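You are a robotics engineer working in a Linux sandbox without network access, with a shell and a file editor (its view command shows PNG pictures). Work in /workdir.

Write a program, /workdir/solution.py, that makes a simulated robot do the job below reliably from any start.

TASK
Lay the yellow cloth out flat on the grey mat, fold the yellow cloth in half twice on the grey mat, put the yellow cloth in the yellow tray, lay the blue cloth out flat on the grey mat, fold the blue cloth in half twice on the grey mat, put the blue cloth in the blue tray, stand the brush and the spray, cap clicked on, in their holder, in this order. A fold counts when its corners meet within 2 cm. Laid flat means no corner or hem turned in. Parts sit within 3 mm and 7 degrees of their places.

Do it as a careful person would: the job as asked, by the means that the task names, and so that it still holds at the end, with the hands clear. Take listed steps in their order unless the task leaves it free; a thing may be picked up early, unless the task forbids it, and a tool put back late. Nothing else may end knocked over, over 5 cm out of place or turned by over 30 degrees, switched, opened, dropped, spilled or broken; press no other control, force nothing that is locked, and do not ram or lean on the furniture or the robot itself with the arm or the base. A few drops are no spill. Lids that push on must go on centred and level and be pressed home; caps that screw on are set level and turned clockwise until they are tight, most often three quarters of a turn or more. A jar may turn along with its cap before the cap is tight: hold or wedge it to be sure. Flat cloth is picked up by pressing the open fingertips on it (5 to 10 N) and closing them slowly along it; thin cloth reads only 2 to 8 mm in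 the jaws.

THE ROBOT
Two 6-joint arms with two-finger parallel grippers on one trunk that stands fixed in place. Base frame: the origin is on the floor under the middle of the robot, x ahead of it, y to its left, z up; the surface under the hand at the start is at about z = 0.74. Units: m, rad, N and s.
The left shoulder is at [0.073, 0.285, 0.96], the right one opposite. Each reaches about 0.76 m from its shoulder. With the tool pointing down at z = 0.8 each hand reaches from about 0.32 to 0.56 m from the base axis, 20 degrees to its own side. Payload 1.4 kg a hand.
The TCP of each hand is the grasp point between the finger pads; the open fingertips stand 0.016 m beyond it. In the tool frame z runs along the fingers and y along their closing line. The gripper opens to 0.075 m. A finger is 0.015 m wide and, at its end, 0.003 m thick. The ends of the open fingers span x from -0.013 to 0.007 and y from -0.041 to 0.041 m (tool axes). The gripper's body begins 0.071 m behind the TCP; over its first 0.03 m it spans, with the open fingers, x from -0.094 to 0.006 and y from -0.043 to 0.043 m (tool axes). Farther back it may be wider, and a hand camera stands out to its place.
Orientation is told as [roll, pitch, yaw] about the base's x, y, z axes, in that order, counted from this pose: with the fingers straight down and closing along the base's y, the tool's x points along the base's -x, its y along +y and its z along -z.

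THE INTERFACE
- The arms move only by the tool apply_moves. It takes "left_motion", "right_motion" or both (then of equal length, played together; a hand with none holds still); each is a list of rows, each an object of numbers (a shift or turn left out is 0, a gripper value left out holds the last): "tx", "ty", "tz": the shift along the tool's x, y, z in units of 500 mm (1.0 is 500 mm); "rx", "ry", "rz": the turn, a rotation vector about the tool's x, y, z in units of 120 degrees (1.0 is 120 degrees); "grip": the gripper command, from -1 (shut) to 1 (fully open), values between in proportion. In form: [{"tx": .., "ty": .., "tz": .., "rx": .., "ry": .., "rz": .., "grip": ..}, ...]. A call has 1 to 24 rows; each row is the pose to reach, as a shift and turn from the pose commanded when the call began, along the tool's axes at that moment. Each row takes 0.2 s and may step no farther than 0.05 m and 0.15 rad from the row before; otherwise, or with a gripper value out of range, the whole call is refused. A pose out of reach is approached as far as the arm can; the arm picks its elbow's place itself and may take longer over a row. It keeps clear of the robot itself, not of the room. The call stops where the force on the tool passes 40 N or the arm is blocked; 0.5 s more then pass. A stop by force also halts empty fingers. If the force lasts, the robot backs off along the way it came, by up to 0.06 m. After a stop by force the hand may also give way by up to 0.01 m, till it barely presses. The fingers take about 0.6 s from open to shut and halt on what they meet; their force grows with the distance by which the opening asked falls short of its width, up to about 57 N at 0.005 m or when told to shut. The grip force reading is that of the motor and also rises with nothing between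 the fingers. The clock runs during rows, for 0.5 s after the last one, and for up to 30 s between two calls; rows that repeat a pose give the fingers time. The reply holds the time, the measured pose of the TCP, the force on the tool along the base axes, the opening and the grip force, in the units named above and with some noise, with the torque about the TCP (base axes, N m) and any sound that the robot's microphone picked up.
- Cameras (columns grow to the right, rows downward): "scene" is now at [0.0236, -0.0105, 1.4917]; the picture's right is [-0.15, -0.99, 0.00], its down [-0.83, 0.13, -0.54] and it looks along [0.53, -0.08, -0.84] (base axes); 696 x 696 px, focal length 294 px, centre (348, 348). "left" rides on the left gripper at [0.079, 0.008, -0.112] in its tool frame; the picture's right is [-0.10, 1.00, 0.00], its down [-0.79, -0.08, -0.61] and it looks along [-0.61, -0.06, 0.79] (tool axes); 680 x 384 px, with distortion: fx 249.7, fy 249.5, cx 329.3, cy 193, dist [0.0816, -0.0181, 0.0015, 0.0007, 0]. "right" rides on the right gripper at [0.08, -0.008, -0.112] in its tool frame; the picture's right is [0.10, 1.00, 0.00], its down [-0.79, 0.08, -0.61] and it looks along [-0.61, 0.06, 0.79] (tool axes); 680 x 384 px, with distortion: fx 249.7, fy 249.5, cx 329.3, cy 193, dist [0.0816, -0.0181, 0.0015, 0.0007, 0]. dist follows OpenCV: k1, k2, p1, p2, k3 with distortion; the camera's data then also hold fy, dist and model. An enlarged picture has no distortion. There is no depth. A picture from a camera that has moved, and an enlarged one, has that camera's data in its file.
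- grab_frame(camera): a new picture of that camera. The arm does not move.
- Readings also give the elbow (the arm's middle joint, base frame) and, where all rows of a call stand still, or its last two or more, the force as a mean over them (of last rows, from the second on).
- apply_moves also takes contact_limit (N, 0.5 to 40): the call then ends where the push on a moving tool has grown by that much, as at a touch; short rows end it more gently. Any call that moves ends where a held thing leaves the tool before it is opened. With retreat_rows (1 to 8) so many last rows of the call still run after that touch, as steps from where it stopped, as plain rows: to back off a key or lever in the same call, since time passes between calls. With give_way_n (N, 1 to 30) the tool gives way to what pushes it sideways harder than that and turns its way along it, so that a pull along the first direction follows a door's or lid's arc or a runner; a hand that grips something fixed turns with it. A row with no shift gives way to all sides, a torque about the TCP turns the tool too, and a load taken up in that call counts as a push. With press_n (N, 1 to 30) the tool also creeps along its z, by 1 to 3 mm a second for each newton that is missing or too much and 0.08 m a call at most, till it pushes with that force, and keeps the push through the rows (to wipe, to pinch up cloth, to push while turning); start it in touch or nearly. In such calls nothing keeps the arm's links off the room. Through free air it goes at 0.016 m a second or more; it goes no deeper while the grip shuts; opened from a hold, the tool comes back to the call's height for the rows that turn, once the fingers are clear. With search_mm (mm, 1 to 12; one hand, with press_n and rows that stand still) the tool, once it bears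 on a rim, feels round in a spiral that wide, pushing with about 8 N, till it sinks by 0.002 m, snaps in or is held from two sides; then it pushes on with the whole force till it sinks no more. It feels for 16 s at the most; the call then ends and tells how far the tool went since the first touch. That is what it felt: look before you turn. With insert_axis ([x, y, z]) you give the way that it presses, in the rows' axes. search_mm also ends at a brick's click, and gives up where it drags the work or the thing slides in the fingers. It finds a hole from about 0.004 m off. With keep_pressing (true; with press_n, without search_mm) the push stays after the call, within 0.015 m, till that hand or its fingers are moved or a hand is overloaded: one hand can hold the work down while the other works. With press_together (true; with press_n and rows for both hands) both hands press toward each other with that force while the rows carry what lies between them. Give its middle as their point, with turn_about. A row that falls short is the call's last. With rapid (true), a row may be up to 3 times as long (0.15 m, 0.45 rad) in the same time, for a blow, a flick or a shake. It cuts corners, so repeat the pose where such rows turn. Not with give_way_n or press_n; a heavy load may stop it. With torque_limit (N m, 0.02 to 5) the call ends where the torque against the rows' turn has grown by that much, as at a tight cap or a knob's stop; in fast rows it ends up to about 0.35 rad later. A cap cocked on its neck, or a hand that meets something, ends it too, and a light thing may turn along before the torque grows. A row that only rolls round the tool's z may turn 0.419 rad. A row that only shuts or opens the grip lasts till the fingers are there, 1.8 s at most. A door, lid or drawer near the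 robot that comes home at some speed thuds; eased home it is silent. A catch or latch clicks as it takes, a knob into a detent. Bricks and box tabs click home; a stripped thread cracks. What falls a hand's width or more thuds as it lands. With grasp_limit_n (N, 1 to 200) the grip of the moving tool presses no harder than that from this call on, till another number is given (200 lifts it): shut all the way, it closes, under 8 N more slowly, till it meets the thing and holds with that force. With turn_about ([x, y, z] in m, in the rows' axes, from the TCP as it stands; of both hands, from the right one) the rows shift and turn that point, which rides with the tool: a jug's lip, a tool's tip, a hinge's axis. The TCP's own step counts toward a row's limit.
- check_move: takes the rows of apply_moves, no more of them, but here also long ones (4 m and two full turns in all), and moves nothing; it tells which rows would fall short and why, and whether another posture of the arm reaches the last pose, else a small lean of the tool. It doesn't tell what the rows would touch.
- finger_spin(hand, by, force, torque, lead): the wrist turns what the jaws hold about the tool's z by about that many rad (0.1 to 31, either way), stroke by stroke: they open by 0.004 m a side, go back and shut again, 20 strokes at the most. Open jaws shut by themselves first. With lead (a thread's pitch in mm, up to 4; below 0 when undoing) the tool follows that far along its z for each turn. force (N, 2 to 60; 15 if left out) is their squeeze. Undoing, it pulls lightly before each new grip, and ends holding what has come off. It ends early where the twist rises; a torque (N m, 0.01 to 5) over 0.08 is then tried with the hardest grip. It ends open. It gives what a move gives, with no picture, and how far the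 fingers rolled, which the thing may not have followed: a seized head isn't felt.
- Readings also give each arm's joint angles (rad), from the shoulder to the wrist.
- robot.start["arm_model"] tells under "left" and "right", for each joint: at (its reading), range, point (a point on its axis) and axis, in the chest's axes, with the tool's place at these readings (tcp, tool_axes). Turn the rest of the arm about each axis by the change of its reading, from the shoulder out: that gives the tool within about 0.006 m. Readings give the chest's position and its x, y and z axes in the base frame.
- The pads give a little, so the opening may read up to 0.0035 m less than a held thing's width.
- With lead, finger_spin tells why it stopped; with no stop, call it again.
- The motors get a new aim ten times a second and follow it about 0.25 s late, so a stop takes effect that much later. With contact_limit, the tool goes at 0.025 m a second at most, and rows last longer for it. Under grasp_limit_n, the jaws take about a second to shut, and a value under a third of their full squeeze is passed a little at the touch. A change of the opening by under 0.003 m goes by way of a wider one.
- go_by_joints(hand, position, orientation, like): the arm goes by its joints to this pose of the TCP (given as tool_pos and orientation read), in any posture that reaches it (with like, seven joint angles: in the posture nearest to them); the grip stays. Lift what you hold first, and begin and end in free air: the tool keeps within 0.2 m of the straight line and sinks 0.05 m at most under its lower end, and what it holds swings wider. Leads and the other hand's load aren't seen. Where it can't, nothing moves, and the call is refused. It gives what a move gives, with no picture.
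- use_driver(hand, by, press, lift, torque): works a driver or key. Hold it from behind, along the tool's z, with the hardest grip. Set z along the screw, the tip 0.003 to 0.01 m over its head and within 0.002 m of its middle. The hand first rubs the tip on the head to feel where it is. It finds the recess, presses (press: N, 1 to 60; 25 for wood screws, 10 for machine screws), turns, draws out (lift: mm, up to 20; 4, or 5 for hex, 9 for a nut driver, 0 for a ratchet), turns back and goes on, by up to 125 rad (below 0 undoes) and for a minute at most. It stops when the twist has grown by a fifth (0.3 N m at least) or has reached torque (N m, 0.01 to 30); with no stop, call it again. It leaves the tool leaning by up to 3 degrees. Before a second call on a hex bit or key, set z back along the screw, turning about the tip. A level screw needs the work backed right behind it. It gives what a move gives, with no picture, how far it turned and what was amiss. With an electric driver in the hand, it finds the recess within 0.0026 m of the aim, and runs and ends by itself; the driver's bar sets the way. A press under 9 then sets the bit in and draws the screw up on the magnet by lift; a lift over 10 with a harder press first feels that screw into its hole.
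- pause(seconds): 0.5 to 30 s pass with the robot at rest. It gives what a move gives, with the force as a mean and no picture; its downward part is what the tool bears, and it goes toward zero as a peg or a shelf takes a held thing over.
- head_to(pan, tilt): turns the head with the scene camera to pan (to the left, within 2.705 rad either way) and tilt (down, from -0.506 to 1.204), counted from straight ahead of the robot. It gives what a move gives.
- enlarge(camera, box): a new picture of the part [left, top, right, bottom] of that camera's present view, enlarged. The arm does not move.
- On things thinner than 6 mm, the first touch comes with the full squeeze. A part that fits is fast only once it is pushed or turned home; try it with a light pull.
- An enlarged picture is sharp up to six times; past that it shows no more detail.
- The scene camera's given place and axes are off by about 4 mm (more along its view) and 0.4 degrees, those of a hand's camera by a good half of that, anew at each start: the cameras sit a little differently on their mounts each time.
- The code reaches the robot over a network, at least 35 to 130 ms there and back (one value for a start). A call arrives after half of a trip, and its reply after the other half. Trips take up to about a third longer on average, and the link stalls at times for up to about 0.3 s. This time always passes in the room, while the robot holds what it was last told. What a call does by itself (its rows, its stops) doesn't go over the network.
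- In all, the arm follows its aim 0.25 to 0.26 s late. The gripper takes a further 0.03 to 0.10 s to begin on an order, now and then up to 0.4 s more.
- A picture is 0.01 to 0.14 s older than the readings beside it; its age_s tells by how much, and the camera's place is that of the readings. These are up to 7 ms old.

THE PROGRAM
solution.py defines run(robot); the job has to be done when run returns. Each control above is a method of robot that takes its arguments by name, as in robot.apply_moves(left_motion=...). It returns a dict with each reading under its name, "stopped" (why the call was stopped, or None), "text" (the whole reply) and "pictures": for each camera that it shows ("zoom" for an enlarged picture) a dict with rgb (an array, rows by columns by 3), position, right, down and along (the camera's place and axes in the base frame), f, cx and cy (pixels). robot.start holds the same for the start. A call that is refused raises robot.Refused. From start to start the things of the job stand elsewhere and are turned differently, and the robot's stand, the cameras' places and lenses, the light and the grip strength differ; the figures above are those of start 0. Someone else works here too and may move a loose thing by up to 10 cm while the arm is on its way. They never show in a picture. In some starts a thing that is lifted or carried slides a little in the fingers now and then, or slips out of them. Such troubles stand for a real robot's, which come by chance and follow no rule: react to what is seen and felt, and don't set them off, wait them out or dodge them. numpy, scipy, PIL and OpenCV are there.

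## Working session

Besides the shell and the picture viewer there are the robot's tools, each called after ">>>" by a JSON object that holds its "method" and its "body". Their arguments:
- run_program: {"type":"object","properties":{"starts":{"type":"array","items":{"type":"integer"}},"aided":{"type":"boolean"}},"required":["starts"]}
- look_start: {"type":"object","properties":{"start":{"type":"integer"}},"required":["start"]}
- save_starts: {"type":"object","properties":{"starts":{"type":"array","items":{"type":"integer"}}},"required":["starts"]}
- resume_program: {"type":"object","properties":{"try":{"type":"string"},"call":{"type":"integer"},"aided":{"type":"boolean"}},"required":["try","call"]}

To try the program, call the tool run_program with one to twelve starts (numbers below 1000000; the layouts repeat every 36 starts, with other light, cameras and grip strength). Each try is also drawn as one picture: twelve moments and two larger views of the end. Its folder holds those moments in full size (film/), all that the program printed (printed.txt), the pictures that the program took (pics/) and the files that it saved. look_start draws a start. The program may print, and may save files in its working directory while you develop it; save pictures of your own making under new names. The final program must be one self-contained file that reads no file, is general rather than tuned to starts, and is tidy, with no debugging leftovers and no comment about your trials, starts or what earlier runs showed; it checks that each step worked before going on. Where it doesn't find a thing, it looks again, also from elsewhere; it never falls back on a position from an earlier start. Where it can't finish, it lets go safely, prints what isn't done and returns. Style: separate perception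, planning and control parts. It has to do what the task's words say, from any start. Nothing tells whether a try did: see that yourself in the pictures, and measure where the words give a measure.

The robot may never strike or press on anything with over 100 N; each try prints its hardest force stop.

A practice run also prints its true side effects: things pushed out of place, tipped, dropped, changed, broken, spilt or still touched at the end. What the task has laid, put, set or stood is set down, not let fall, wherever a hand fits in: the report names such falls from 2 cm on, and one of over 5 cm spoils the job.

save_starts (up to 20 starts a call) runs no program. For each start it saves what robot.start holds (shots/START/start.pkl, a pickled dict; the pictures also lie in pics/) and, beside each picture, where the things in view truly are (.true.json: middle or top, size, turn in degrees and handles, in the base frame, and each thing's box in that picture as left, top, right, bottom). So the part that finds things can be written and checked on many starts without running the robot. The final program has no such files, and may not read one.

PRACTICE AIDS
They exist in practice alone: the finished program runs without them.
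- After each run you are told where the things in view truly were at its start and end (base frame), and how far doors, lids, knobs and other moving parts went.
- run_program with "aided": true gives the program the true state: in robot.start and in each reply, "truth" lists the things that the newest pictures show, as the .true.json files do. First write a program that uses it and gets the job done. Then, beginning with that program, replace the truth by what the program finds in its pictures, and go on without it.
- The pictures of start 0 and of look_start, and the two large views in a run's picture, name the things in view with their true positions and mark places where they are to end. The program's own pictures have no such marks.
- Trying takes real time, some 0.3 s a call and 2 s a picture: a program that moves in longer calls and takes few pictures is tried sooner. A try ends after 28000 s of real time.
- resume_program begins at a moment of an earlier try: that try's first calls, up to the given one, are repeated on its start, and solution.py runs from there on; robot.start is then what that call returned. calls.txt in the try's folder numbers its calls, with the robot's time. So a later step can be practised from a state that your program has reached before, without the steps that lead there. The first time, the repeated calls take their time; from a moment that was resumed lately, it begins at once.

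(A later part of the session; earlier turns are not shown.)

View /tmp/a.png

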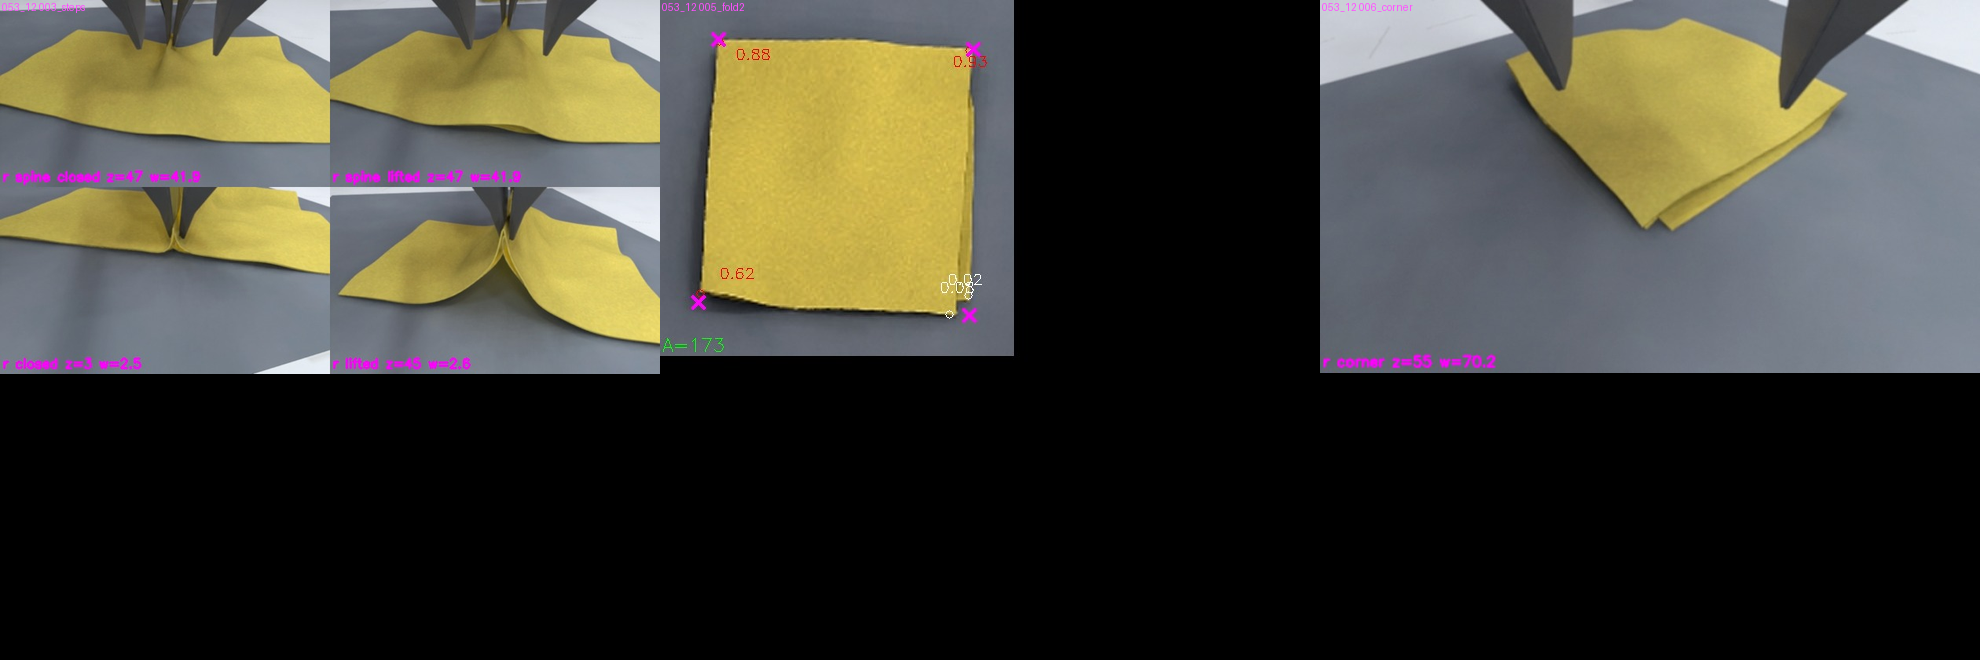

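```bash
cd /workdir; cat src/35_items.py
```

```text
# ----------------------------------------------------------------------------
# Perception: brush, spray, cap and holder
# ----------------------------------------------------------------------------

@dataclass(frozen=True)
class Kind:
    """A round thing, known by the cylinder of one colour that makes its foot."""
    name: str
    colour: str
    radius: float
    coloured: float  # how far up that cylinder goes
    height: float
    grip_height: float


BRUSH = Kind("brush", "brown", 0.011, 0.048, 0.094, 0.043)
SPRAY = Kind("spray", "teal", 0.016, 0.062, 0.095, 0.047)
CAP = Kind("cap", "black", 0.0114, 0.028, 0.028, 0.022)
CAP_SEAT, COLLAR_FOOT, COLLAR_TOP, NOZZLE_TOP = 0.066, 0.0678, 0.078, 0.092  # heights on the spray
COLLAR_RADIUS = 0.0092
HOLDER_HALF, HOLDER_FLOOR, HOLDER_RIM = np.array([0.065, 0.027]), 0.003, 0.022
SOCKETS = {BRUSH: (0.025, 0.016), SPRAY: (-0.0235, 0.021)}  # place along the holder, outer radius


@dataclass
class Body:
    kind: Kind
    foot: np.ndarray
    axis: np.ndarray

    @property
    def stands(self):
        return self.axis[2] > 0.9

    @property
    def middle(self):
        """Of its coloured cylinder."""
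        return self.foot + self.axis * self.kind.coloured / 2

    def balls(self):
        radius = self.kind.radius + 0.003
        return np.array([[*(self.foot + z * self.axis), radius]
                         for z in np.linspace(radius / 2, self.kind.height - radius / 2, int(self.kind.height / 0.01))])

    def box(self, margin=0.003):
        return (self.balls()[:, None, :3] + (self.kind.radius + margin) * np.vstack([np.eye(3), -np.eye(3)])).reshape(-1, 3)


def item_mask(view, colour):
    """Where the picture has this colour, told by its ratio to the table's."""
    rgb = cv2.GaussianBlur(view.rgb, (0, 0), 0.7)
    plain = rgb[::3, ::3][saturation(rgb[::3, ::3]) < 0.25]
    table = np.median(plain[brightness(plain) >= 0.7 * np.percentile(brightness(plain), 97)], axis=0)
    hue, tint, light = np.moveaxis(cv2.cvtColor((rgb / table).astype(np.float32), cv2.COLOR_RGB2HSV), -1, 0)
    return {"brown": (abs(hue - 28) < 13) & (tint > 0.2) & (light > 0.18) & (light < 0.85),
            "teal": (abs(hue - 174) < 18) & (tint > 0.16) & (light > 0.18),
            "red": (abs(wrap(hue - 2, 360)) < 13) & (tint > 0.35) & (light > 0.12),
            "black": (light < 0.46) & (tint * light < 0.05)}[colour].astype(np.uint8)


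def picked(image, pixels, outside=0.0):
    return ndimage.map_coordinates(image, np.moveaxis(pixels, -1, 0)[::-1], order=1, cval=outside, output=float)


def own_mask(view, body):
    """Where the picture has the thing's colour; a black thing is told from its shadow by its own darkness."""
    mask = item_mask(view, body.kind.colour)
    if body.kind.colour == "black":
        grey = cv2.GaussianBlur(view.rgb, (0, 0), 0.7).max(-1)
        mask &= grey < 1.5 * np.median(picked(grey, view.project(np.linspace(body.foot, body.middle, 9))))
    return mask


def silhouette(kind, feet, axis, eye, grow=0.0):
    """For each place of the foot, points on the coloured cylinder's outline as it is seen from eye."""
    sight = eye - feet - axis * kind.coloured / 2
    rise = (sight @ axis)[..., None]
    front = (sight - rise * axis) * np.sign(rise)
    front /= np.linalg.norm(front, axis=-1, keepdims=True)
    marks = [(angle, -grow) for angle in np.linspace(-1.3, 1.3, 9)]
    marks += [(side * np.pi / 2, share * kind.coloured) for side in (-1, 1) for share in np.linspace(0.1, 0.9, 6)]
    if kind.coloured == kind.height:
        marks += [(np.pi + angle, kind.coloured + grow) for angle in np.linspace(-1.3, 1.3, 9)]
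    angles, heights = np.array(marks).T[..., None]
    radial = np.cos(angles) * front[..., None, :] + np.sin(angles) * np.cross(axis, front)[..., None, :]
    return feet[..., None, :] + heights * axis + (kind.radius + grow) * radial


def likeness(view, mask, kind, feet, axis):
    """Near 1 where the mask fills the thing's outline and ends there."""
    inside, outside = (picked(mask, view.project(silhouette(kind, feet, axis, view.pose.p, grow))).mean(-1)
                       for grow in (-0.0025, 0.002))
    return inside - outside


def find_body(view, kind, hidden=None, level=0.0, lying=False, near=None, least=0.62):
    """The thing as it stands on this level, or as it lies there; or None."""
    mask = item_mask(view, kind.colour)
    mask = mask if hidden is None else mask * (hidden == 0)
    rows, columns = np.nonzero(mask[::3, ::3] * (view.rays(np.moveaxis(np.indices(mask.shape)[::-1, ::3, ::3], 0, -1))[..., 2] < -0.2))
    if len(rows) < 5:
        return None
    middles = view.on_level(3 * np.c_[columns, rows], level + (kind.radius if lying else kind.coloured / 2))
    middles = np.unique(np.round(middles / 0.002), axis=0)[:, :2] * 0.002
    if near is not None:
        middles = middles[np.linalg.norm(middles - near[0][:2], axis=1) < near[1]]
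    middles = np.c_[middles, np.full(len(middles), TABLE + level + (kind.radius if lying else kind.coloured / 2))]
    best = (least, None)
    for axis in [np.r_[along(angle), 0.0] for angle in np.radians(np.arange(0, 360, 10))] if lying else [UP]:
        feet = middles - axis * kind.coloured / 2
        scores = likeness(view, mask, kind, feet, axis)
        if len(scores) and scores.max() > best[0]:
            best = (scores.max(), Body(kind, feet[scores.argmax()], axis))
    body = best[1] and refine_body(view, mask & own_mask(view, best[1]), best[1])
    return headed(view, body) if body and lying else body


def headed(view, body):
    """A lying thing, turned end for end if that puts its head where the picture is busier."""
    light = np.log(cv2.GaussianBlur(view.rgb, (0, 0), 1.0).max(-1) + 12.0)
    busy, across = np.hypot(*np.gradient(light)), np.cross(UP, body.axis) * body.kind.radius
    ends = body, Body(body.kind, 2 * body.middle - body.foot, -body.axis)
    return max(ends, key=lambda end: picked(busy, view.project([
        end.foot + way * end.axis + share * across for way in np.linspace(0.75, 1.0, 9) * body.kind.height
        for share in np.linspace(-1.2, 1.2, 13)])).mean())


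def fit_outline(view, mask, outline, reaches):
    """Change three numbers till outline(numbers, grow) runs along the edges that bound the mask.

    Returns the numbers, and which points of the outline have found such an edge.
    """
    light, x = np.log(cv2.GaussianBlur(view.rgb, (0, 0), 1.0).astype(np.float32) + 12), np.zeros(3)
    for reach in reaches:
        pixels = np.array([view.project(outline(x, grow)) for grow in np.linspace(-reach, reach, 31)])
        bounds = (picked(mask, pixels[0]) > 0.5) & (picked(mask, pixels[-1], 1.0) < 0.5)
        step = np.linalg.norm([np.gradient(picked(light[..., k], pixels), axis=0) for k in range(3)], axis=0)
        step *= ndimage.maximum_filter1d(abs(np.gradient(picked(mask, pixels), axis=0)), 11, axis=0) > 0
        weight = np.clip(step - 0.6 * step.max(0), 0, None)[..., None] + 1e-12
        edges, across = (weight * pixels).sum(0) / weight.sum(0), pixels[-1] - pixels[0]
        across *= 2000 * reach / (across ** 2).sum(1, keepdims=True)

        def gaps(x):
            return np.r_[((view.project(outline(x, 0.0)) - edges) * across).sum(1) * bounds, x / 20]

        x = least_squares(gaps, x, loss="cauchy", f_scale=250 * reach).x
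    return x, bounds & (abs(gaps(x)[:-3]) < 0.8)


def refine_body(view, mask, body):
    def shifted(x):
        return Body(body.kind, body.foot + [x[0] / 1000, x[1] / 1000, 0.0], rot([0, 0, x[2] / 30]) @ body.axis)

    def outline(x, grow):
        return silhouette(body.kind, shifted(x).foot, shifted(x).axis, view.pose.p, grow)

    return shifted(fit_outline(view, mask, outline, (0.004, 0.002))[0])


def fit_ring(view, mask, middle, radius):
    """The middle of the level ring near this one whose front arc bounds the mask; or None."""
    arc = np.c_[along(heading(view.pose.p - middle) + np.linspace(-1.4, 1.4, 21)).T, np.zeros(21)]
    x, found = fit_outline(view, mask, lambda x, grow: middle + x * [1, 1, 0] / 1000 + (radius + grow) * arc, (0.005, 0.002))
    return middle + x * [1, 1, 0] / 1000 if found.sum() >= 7 else None


def collar_place(view, spray):
    """Where the spray's collar stands, which the cap must go over."""
    middle = fit_ring(view, 1 - item_mask(view, SPRAY.colour), spray.foot + COLLAR_FOOT * UP, COLLAR_RADIUS)
    return (spray.foot if middle is None else middle)[:2]


def holder_outline(holder, eye, grow=0.0):
    """Points on the plate's outline as it is seen from eye."""
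    corners, points = holder.place(SQUARE * HOLDER_HALF), []
    for a, b in zip(corners, np.roll(corners, -1, 0)):
        edge = unit(b - a)
        height = 0.0 if left_of(edge) @ (eye[:2] - a) < 0 else HOLDER_FLOOR
        points += [at(a + way * edge - grow * left_of(edge), height) for way in np.linspace(0.007, norm(b - a) - 0.007, 20)]
    return np.array(points)


def socket_place(holder, kind):
    return holder.place([SOCKETS[kind][0], 0.0])


def find_holder(view, guess=None):
    """The red plate, with its x toward the small socket; or None."""
    mask, reaches = item_mask(view, "red"), (0.005, 0.002)
    if guess is None:
        count, labels, stats, _ = cv2.connectedComponentsWithStats(mask)
        if count < 2:
            return None
        pixels = np.argwhere(labels == 1 + stats[1:, cv2.CC_STAT_AREA].argmax())[:, ::-1]
        places = view.on_level(pixels, HOLDER_FLOOR)[:, :2]
        middle = (np.percentile(places, 2, axis=0) + np.percentile(places, 98, axis=0)) / 2
        guess = Square(middle, wrap(heading(np.linalg.eigh(np.cov(places.T))[1][:, 1]), np.pi))
        reaches = (0.018, 0.01) + reaches

    def shifted(x):
        return Square(guess.middle + x[:2] / 1000, guess.yaw + x[2] / 60)

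    x, found = fit_outline(view, mask, lambda x, grow: holder_outline(shifted(x), view.pose.p, grow), reaches)
    return shifted(x) if found.reshape(2, 2, -1).sum((0, 2)).min() >= 6 and found.sum() >= 20 else None


def stands_in(view, kind, place):
    """Whether the thing's colour shows upright over the rim of the socket at this place."""
    mask, side = item_mask(view, kind.colour), left_of(unit(place - view.pose.p[:2]))
    inside, outside = (picked(mask, view.project([at(place + way * reach * side, z) for way in (-1, 1)
                                                  for z in np.linspace(0.022, 0.036, 5)])).mean()
                       for reach in (kind.radius - 0.007, kind.radius + 0.006))
    return inside - outside > 0.45


def cap_on(view, spray):
    """The cap, if the spray wears it: on its seat, or caught on the collar."""
    front = np.r_[unit(view.pose.p[:2] - spray.foot[:2]), 0.0] * CAP.radius
    black = [picked(item_mask(view, CAP.colour), view.project(spray.foot + front + np.outer(heights, spray.axis))).mean() > 0.6
             for heights in (np.linspace(0.084, 0.094, 6), np.linspace(0.07, 0.075, 6))]
    return Body(CAP, spray.foot + (CAP_SEAT if black[1] else COLLAR_TOP) * spray.axis, spray.axis) if black[0] else None


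def clutter_balls(view, mat, known):
    """Low balls for whatever dark thing lies on the table beyond the trays, besides the known ones."""
    mask = item_mask(view, "black")
    for body in known:
        mask &= 1 - hull_mask(view, body.box(0.006))
    grid = Grid(view.on_level(np.array(mask.shape[::-1]) / 2), 0.3, 0.008)
    points = grid.points(0.01)[view.sample(cv2.erode(mask, np.ones((7, 7), np.uint8)), grid.points(0.01)) > 0]
    points = points[points[:, 1] < mat.middle[1] - 0.44]
    return np.c_[points, np.full(len(points), 0.008)]
```

```bash
cd /workdir; grep -n "" runs/049_start27/log.txt | sed -n 22,75p | cut -c1-210
```

```text
22:  hover [  1.2   0.1 -23.1] r [ 0.578 -0.33 ] z=51.9 tilt=0.0 w=20.2 g=60 F=[-4.  0.  0.] t=89.3 #70
23:  down [ -1.    0.1 -22.1] r [ 0.58 -0.33] z=51.0 tilt=-0.1 w=20.2 g=60 F=[-3.  1.  9.] t=91.0 #71 err[6.0, 0.3, 1.1] tilt0
24:  held brush expected err[6.0, 0.3, 1.1] tilt0 seen ([0.1, 0.3, 0.0], 'err[6.1, 0.6, 1.1] tilt0', 0.9)
25:  held brush expected err[7.5, -0.8, 2.7] tilt0 seen ([0.4, 0.3, 0.0], 'err[7.9, -0.5, 2.7] tilt0', 0.91)
26:  holder None
27:  hover [  1.2  -0.1 -22.9] r [ 0.578 -0.33 ] z=51.8 tilt=0.3 w=20.2 g=60 F=[-4.  0.  1.] t=95.2 #79
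28:  hover [  0.4  -0.2 -23.5] r [ 0.579 -0.33 ] z=52.4 tilt=0.0 w=20.2 g=60 F=[2. 0. 1.] t=96.6 #80
29:  down [  1.2   0.1 -22.5] r [ 0.578 -0.33 ] z=51.4 tilt=-0.0 w=20.2 g=60 F=[-4. -0.  9.] t=98.3 #81 err[6.1, -0.8, 1.5] tilt0
30:  held brush expected err[6.1, -0.8, 1.5] tilt0 seen ([-0.5, -0.2, 0.0], 'err[5.6, -1.0, 1.5] tilt0', 0.91)
31:  held brush expected err[8.2, -0.3, 2.1] tilt1 seen ([-0.3, -0.6, 0.0], 'err[7.9, -0.8, 2.1] tilt1', 0.91)
32:  holder None
33:  hover [  0.5   0.2 -22.8] r [ 0.577 -0.33 ] z=51.7 tilt=0.0 w=20.2 g=60 F=[-8.  2.  0.] t=102.6 #89
34:  down [-5.4  0.4 -2.6] r [ 0.583 -0.33 ] z=31.5 tilt=-0.0 w=20.2 g=60 F=[-2. -1.  2.] t=104.2 #90 err[5.4, -0.9, 1.6] tilt1
35:  held brush expected err[5.4, -0.9, 1.6] tilt1 seen None
36:  released [0.  0.2 0.1] r [ 0.583 -0.33 ] z=31.7 tilt=0.1 w=44.0 g=0 F=[-1. -1. -0.] t=107.1 #94
37:look {'brush': 'err[2.3, -0.7, -1.0] tilt0', 'spray': 'err[1.4, -0.2, 0.0] tilt0', 'cap': 'err[0.9, -1.0, 0.5] tilt0'} [#97 t=111.4 real=229]
38:STEP OK [#97 t=111.4 real=229]
39:look {'brush': 'err[2.3, -0.7, -1.0] tilt0', 'spray': 'err[1.5, -0.4, 0.0] tilt0', 'cap': 'err[0.9, -1.1, 0.5] tilt0'} [#98 t=111.4 real=232]
40:  sight cap expected err[0.9, -1.1, 0.5] tilt0 seen ([-0.1, -0.5, 0.0], 'err[0.8, -1.6, 0.5] tilt0', 0.97)
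41:  sight cap expected err[0.8, -1.6, 0.5] tilt0 seen ([0.5, 1.0, 0.0], 'err[1.4, -0.7, 0.5] tilt0', 0.93)
42: took cap [ 3.6 -0.6 22.4] [-0.194  0.002 -0.981] r [ 0.394 -0.436] z=6.3 tilt=0.0 w=22.8 g=60 F=[-2.  1.  1.] t=122.5 #106
43: carried r [ 0.528 -0.375] z=118.1 tilt=0.1 w=22.8 g=60 F=[ 9. -2.  1.] t=126.0 #107
44:  held cap expected err[6.6, -0.1, 3.7] tilt1 seen ([-4.0, 0.3, 0.0], 'err[2.7, 0.2, 3.7] tilt1', 0.57)
45:  sight spray expected err[1.5, -0.4, 0.0] tilt0 seen ([3.7, 1.0, 0.0], 'err[5.1, 0.7, 0.0] tilt0', 0.84)
46:  collar [ 0.1 -0.2]
47:  hover [ -0.9   3.  -23.8] r [ 0.534 -0.376] z=95.7 tilt=0.1 w=22.8 g=59 F=[-5.  2.  2.] t=128.3 #112
48:  down [  0.5   2.9 -15.3] r [ 0.532 -0.376] z=87.2 tilt=0.1 w=22.8 g=60 F=[ 8. -1. 11.] t=130.0 #113 err[0.7, -0.4, 1.8] tilt1
49:  held cap expected err[0.7, -0.4, 1.8] tilt1 seen ([1.6, 0.8, 0.0], 'err[2.3, 0.4, 1.8] tilt1', 0.57)
50:   TRUE cap-spray [ 4. -2. 48.] 1 0
51:  held cap expected err[4.5, -1.2, 4.4] tilt2 seen ([-0.1, 0.4, 0.0], 'err[4.5, -0.8, 4.4] tilt2', 0.53)
52:  sight spray expected err[1.5, -0.4, 0.0] tilt0 seen ([6.4, 0.6, 0.0], 'err[7.9, 0.2, 0.0] tilt0', 0.86)
53:  collar [ 0.2 -0.1]
54:  hover [ -0.5   1.3 -28.5] r [ 0.536 -0.375] z=100.4 tilt=-0.1 w=22.8 g=60 F=[11. -2.  5.] t=134.5 #121
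55:  down [ -3.    2.1 -28.1] r [ 0.538 -0.376] z=100.0 tilt=-0.1 w=22.8 g=61 F=[ 3. -1. 13.] t=136.3 #122 err[0.4, 0.1, 1.6] tilt2
56:  held cap expected err[0.4, 0.1, 1.6] tilt2 seen ([1.2, -0.1, 0.0], 'err[1.6, -0.0, 1.6] tilt2', 0.53)
57:   TRUE cap-spray [ 8. -2. 61.] 2 2
58:  held cap expected err[-1.3, 0.6, -2.7] tilt1 seen None
59:  sight spray expected err[0.5, -0.4, 0.0] tilt0 seen ([7.6, 0.8, 0.0], 'err[8.0, 0.5, 0.0] tilt0', 0.84)
60:  collar [ 0.4 -0.3]
61:  hover [  2.    1.5 -21.4] r [ 0.534 -0.375] z=93.3 tilt=0.1 w=22.8 g=60 F=[-4.  1.  0.] t=140.6 #130
62:  down [  1.4   0.9 -15.4] r [ 0.534 -0.374] z=87.3 tilt=0.1 w=22.8 g=59 F=[ 4. -0.  8.] t=142.1 #131 err[1.4, -0.4, 1.9] tilt1
63:  held cap expected err[1.4, -0.4, 1.9] tilt1 seen ([1.9, -0.1, 0.0], 'err[3.3, -0.5, 1.9] tilt1', 0.57)
64:   TRUE cap-spray [ 4.  0. 48.] 1 0
65:  held cap expected err[4.5, -0.3, 3.0] tilt1 seen ([1.3, -0.0, 0.0], 'err[5.9, -0.3, 3.0] tilt1', 0.53)
66:  sight spray expected err[0.5, -0.4, 0.0] tilt0 seen ([7.6, 0.4, 0.0], 'err[8.0, 0.0, 0.0] tilt0', 0.84)
67:  collar [ 0.3 -0.3]
68:  hover [ -0.4   0.6 -23.3] r [ 0.537 -0.375] z=95.2 tilt=0.0 w=22.8 g=60 F=[0. 1. 2.] t=146.1 #139
69:  down [  0.2  -0.3 -16.2] r [ 0.537 -0.374] z=88.0 tilt=0.0 w=22.8 g=60 F=[ 4. -2.  9.] t=147.7 #140 err[3.3, -0.2, 1.7] tilt1
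70:  held cap expected err[3.3, -0.2, 1.7] tilt1 seen ([0.4, -1.3, 0.0], 'err[3.7, -1.6, 1.7] tilt1', 0.57)
71:   TRUE cap-spray [ 4.  0. 49.] 1 2
72:  held cap expected err[4.7, -0.4, 1.5] tilt1 seen ([2.8, -1.0, 0.0], 'err[7.5, -1.4, 1.5] tilt1', 0.53)
73:  sight spray expected err[0.5, -0.4, 0.0] tilt0 seen ([7.5, -0.3, 0.0], 'err[7.9, -0.6, 0.0] tilt0', 0.86)
74:  collar [ 0.3 -0.2]
75:  hover [  2.8  -1.2 -17. ] r [ 0.53  -0.373] z=88.8 tilt=-0.0 w=22.8 g=60 F=[ 4. -1.  2.] t=151.9 #148
```

```bash
cd /workdir && wc -l src/*.py && cat src/70_clothhands.py
```

```text
    26 src/00_head.py
   264 src/10_geometry.py
   167 src/20_calib.py
   318 src/30_cloth.py
   234 src/35_items.py
   214 src/40_plan.py
   396 src/45_clothplan.py
   148 src/47_itemplan.py
   290 src/50_control.py
    49 src/60_setup.py
   201 src/70_clothhands.py
   132 src/75_itemhand.py
   288 src/80_clothjob.py
   127 src/85_itemjob.py
    37 src/90_job.py
  2891 total


# ----------------------------------------------------------------------------
# Control: pinching, carrying and smoothing cloth
# ----------------------------------------------------------------------------

class ClothHands(Hands):
    """Carries out the plans for a cloth. Each ends with the hands parked, and tells whether the cloth was handled."""

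    EMPTY = 0.0005  # the most that jaws read which have shut on nothing
    SMOOTHING, PINCHING = 4.0, 7.0  # how hard the fingertips press
    SHUT, OPEN = np.linspace(1, 0, 10)[1:], np.linspace(0, 1, 9)[1:]
    SWEEP, TOP = 0.014, 0.02
    BARE_FROM, BARE_TO = 0.004, 0.024  # how far within its pinch a hand begins and ends to slide the upper layer
    SQUEEZE = 50.0

    def __init__(self, motion, cameras, room, colour, undisturbed):
        super().__init__(motion, cameras, room)
        self.colour, self.undisturbed = colour, undisturbed

    def reach(self, pinches, share=1.0):
        """Whether the hands have got above these pinches, so far open, with the cloth still lying as it was seen."""
        return self.approach({hand: pinch.pose(0.04, share * pinch.opening) for hand, pinch in pinches.items()},
                             {hand: share * pinch.opening for hand, pinch in pinches.items()}) and self.undisturbed()

    def land(self, poses, force):
        above = {hand: pose.moved(0.008 * UP) for hand, pose in poses.items()}
        self.motion.move(by_hand([above]), speed=0.15)
        self.motion.settle(above, reach=0.002, turn=0.008, tries=2)
        leads = self.motion.press(poses, force)
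        DBG(' landed', force, STATE(self.motion, poses), 'miss', [((self.motion.pose(h).tip - p.tip)[:2] * 1e3).round(1).tolist() for h, p in poses.items()])
        return leads

    def pressed_pose(self, hand, pose, lead):
        return self.motion.arms[hand].reading_for(pose).led(lead)

    def stroke(self, pinches, leads, floor, shares):
        """Take the pressed jaws through these shares of their opening. The hand trembles, so that the rows keep their pace."""
        step, rows = shares[1] - shares[0], {hand: [] for hand in pinches}
        for (hand, pinch), (k, share) in itertools.product(pinches.items(), enumerate(shares)):
            pose = self.pressed_pose(hand, pinch.pose(floor, pinch.opening * np.clip(share + step / 2, 0, 1)), leads[hand])
            shift = 0.001 * (k % 2) * along(pinch.yaw) - np.sign(step) * min(0.007, 0.0035 * (k + 1)) * pinch.drift
            rows[hand].append((pose.moved(np.r_[shift, 0.0]), pinch.opening * share))
        self.motion.play(rows, persist=True, grasp_limit_n=FREE_GRIP)

    def squeeze(self, hands):
        """Tighten jaws that have halted on a loose pleat."""
        loose = [hand for hand in hands if self.motion.squeeze(hand) < 0.7 * self.SQUEEZE and self.motion.width(hand) > self.EMPTY]
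        if loose:
            self.motion.grip(dict.fromkeys(loose, 0.0), grasp_limit_n=self.SQUEEZE)
            DBG(' squeezed', STATE(self.motion, hands))

    def pinch(self, pinches, floor=0.001):
        """Whether each hand has got hold of the cloth. One that has not smooths it out again, and tries harder."""
        missed, leads = pinches, {}
        for more in (0.0, 4.0, 8.0):
            leads.update(self.land({hand: pinch.pose(floor) for hand, pinch in missed.items()}, self.PINCHING + more))
            SNAP(self, missed, 'landed')
            self.stroke(missed, leads, floor, self.SHUT)
            DBG(' closed', STATE(self.motion, missed))
            self.squeeze(missed)
            SNAP(self, missed, 'closed')
            missed = {hand: pinch for hand, pinch in missed.items() if self.motion.width(hand) < self.EMPTY}
            if not missed:
                return True
            self.stroke(missed if more < 8.0 else pinches, leads, floor, self.OPEN)
        return False

    def carry(self, way, speed):
        self.motion.move(by_hand(way), speed=speed, persist=True)
        DBG(' carried', STATE(self.motion, way[0]))

    def gap(self):
        return norm(self.motion.pose("left").tip - self.motion.pose("right").tip)

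    def let_go(self, poses, opening):
        self.motion.settle(poses, reach=0.004, turn=0.05, tries=1)
        SNAP(self, poses, 'down')
        self.motion.grip(dict.fromkeys(poses, opening))

    def spread(self, pinches, onward):
        """Set the held hem down, sweeping back so that it points outward, and open the jaws along the table."""
        motion, ahead, back = self.motion, np.r_[onward, 0.0], self.SWEEP + 0.009
        down = {hand: pinch.pose(0.001, 0.0).moved(-back * ahead) for hand, pinch in pinches.items()}
        top = {hand: pose.moved(self.TOP * UP + self.SWEEP * ahead) for hand, pose in down.items()}
        self.carry([{hand: pose.moved(0.006 * UP) for hand, pose in top.items()}], 0.12)
        motion.settle(top, reach=0.003, turn=0.015, tries=2)
        SNAP(self, pinches, 'top')
        low = {hand: pose.moved(0.004 * UP) for hand, pose in down.items()}
        motion.move({hand: [pose.moved(-0.006 * ahead)] for hand, pose in low.items()}, speed=0.05, persist=True,
                    leads={hand: Pose(motion.lead(hand).p * UP, motion.lead(hand).R) for hand in pinches})
        motion.settle(low, reach=0.005, turn=0.012, tries=1)
        leads = {hand: Pose(lead.p + ahead * (0.005 - lead.p @ ahead), lead.R)
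                 for hand, lead in motion.press(down, self.SMOOTHING).items()}
        DBG(' pressed', STATE(motion, pinches))
        SNAP(self, pinches, 'pressed')
        motion.play({hand: [(self.pressed_pose(hand, pinch.pose(0.001, pinch.opening * np.clip((k - 1) / 8, 0, 1)), leads[hand])
                             .moved(-back * ahead * max(0.0, 1 - (k + 1) / 4)), pinch.opening * np.clip((k - 2) / 8, 0, 1))
                            for k in range(11)] for hand, pinch in pinches.items()}, persist=True)
        DBG(' spread', STATE(motion, pinches), [round(1e3 * (p.pose(0.001).tip - motion.pose(h).tip) @ ahead) for h, p in pinches.items()])
        SNAP(self, pinches, 'spread')

    def hang(self, plan):
        held = self.reach(plan.pinches) and self.pinch(plan.pinches)
        if held:
            self.carry(plan.way, 0.18)
            gap = min(plan.gap + 0.004, self.gap() - 0.002)
            DBG(' gap', round(gap, 3), round(plan.gap, 3))
            AIR(self)
            way, pinches = plan_laying(self.room, plan, gap) or plan_laying(self.room, plan, plan.gap)
            self.carry(way, 0.16)
            if pinches:
                self.spread(pinches, plan.onward)
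            else:
                self.let_go(way[-1], 0.025)
        self.park(plan.pinches, 0.05)
        return held

    def span(self, plan):
        held = self.reach(plan.pinches) and self.pinch(plan.pinches)
        if held:
            self.carry(plan.way, 0.18)
            for gap in np.arange(plan.gap + 0.025, 0.34, 0.025):
                way = plain_way_down(self.room, plan, gap)
                if way:
                    self.carry(way[:1], 0.15)
                if not way or self.gap() < gap - 0.012:
                    break
            DBG(' gap', round(self.gap(), 3), round(plan.gap, 3))
            AIR(self)
            way = next(filter(None, (plain_way_down(self.room, plan, gap) for gap in np.linspace(self.gap(), plan.gap, 3))))
            self.carry(way, 0.16)
            self.let_go(way[-1], 0.025)
        self.park(plan.pinches, 0.05)
        return held

    def wipe(self, pinches):
        """Set the shut fingertips on the cloth and open them along it."""
        reached = self.reach(pinches, 0.0)
        if reached:
            leads = self.land({hand: pinch.pose(0.001, 0.0) for hand, pinch in pinches.items()}, self.SMOOTHING)
            SNAP(self, pinches, 'unwiped')
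            self.stroke(pinches, leads, 0.001, self.OPEN)
            DBG(' wiped', STATE(self.motion, pinches), [p.place.round(3) for p in pinches.values()])
            SNAP(self, pinches, 'wiped')
        self.park(pinches, 0.05)
        return reached

    def drag(self, plan, speed=0.15, floor=0.001):
        held = self.reach(plan.pinches) and self.pinch(plan.pinches, floor)
        if held:
            self.carry(plan.way, speed)
            self.let_go(plan.way[-1], 0.025)
        self.park(plan.pinches, 0.05)
        return held

    def bare(self, pinches, hand):
        """Whether this hand has slid the upper of two layers inward, so that its pinch can take the lower one."""
        inward = along(pinches[hand].yaw)
        waiting = {name: replace(pinch, place=pinch.place + (self.BARE_FROM if name == hand else self.BARE_TO) * inward) for name, pinch in pinches.items()}
        if not self.reach(waiting):
            return False
        self.push({hand: waiting[hand].pose(0.001)}, {hand: (self.BARE_TO - self.BARE_FROM) * inward})
        self.motion.move({hand: [pinches[hand].pose(0.012)]}, speed=0.15)
        return True

    def fold(self, plan, hem_hand=None):
        held = (self.bare(plan.pinches, hem_hand) if hem_hand else self.reach(plan.pinches)) and self.pinch(plan.pinches)
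        if held:
            *down, clear, beyond = plan.way
            if PHOTOS['air']: self.carry(down[:2], 0.11); AIR(self); SNAP(self, plan.pinches, 'lifted'); down = down[2:]  #DEV
            self.carry(down, 0.11)
            self.let_go(down[-1], 0.018)
            self.carry([clear], 0.06)
            self.motion.settle(clear, reach=0.003, turn=0.05, tries=1)
            self.carry([beyond], 0.06)
            SNAP(self, plan.pinches, 'free')
        self.park(plan.pinches, 0.05)
        return held

    def push(self, poses, shifts):
        """Press the fingertips on the cloth at these poses, take them on by these shifts, and lift them."""
        motion, rows, count = self.motion, {}, 4 + int(max(map(norm, shifts.values())) / 0.008)
        self.land(poses, self.SMOOTHING)
        SNAP(self, poses, 'unpushed')
        for hand, pose in poses.items():
            arm, shift, start = motion.arms[hand], np.r_[shifts[hand], 0.0], motion.command[hand]
            end = arm.overcoming(arm.reading_for(pose), arm.reading_for(pose.moved(shift)))
            end = end.led(arm.give(pose, self.SMOOTHING * (0.8 * unit(shift) - 1.5 * UP))) if shift.any() else start
            rows[hand] = [(start.towards(end, min(1.0, (k + 1) / count)), motion.opening[hand]) for k in range(count + 1)]
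        motion.play(rows, persist=True)
        DBG(' slid', STATE(motion, poses), [((motion.pose(h).tip - p.tip)[:2] * 1e3).round().tolist() for h, p in poses.items()], [(d * 1e3).round().tolist() for d in shifts.values()])
        SNAP(self, poses, 'pushed')
        motion.move({hand: [motion.pose(hand).moved(0.012 * UP)] for hand in poses}, speed=0.1, persist=True)

    def slide(self, plan):
        reached = self.reach(plan.pinches)
        if reached:
            self.push({hand: pinch.pose(0.001) for hand, pinch in plan.pinches.items()}, plan.shifts)
        self.park(plan.pinches, 0.04)
        return reached
```

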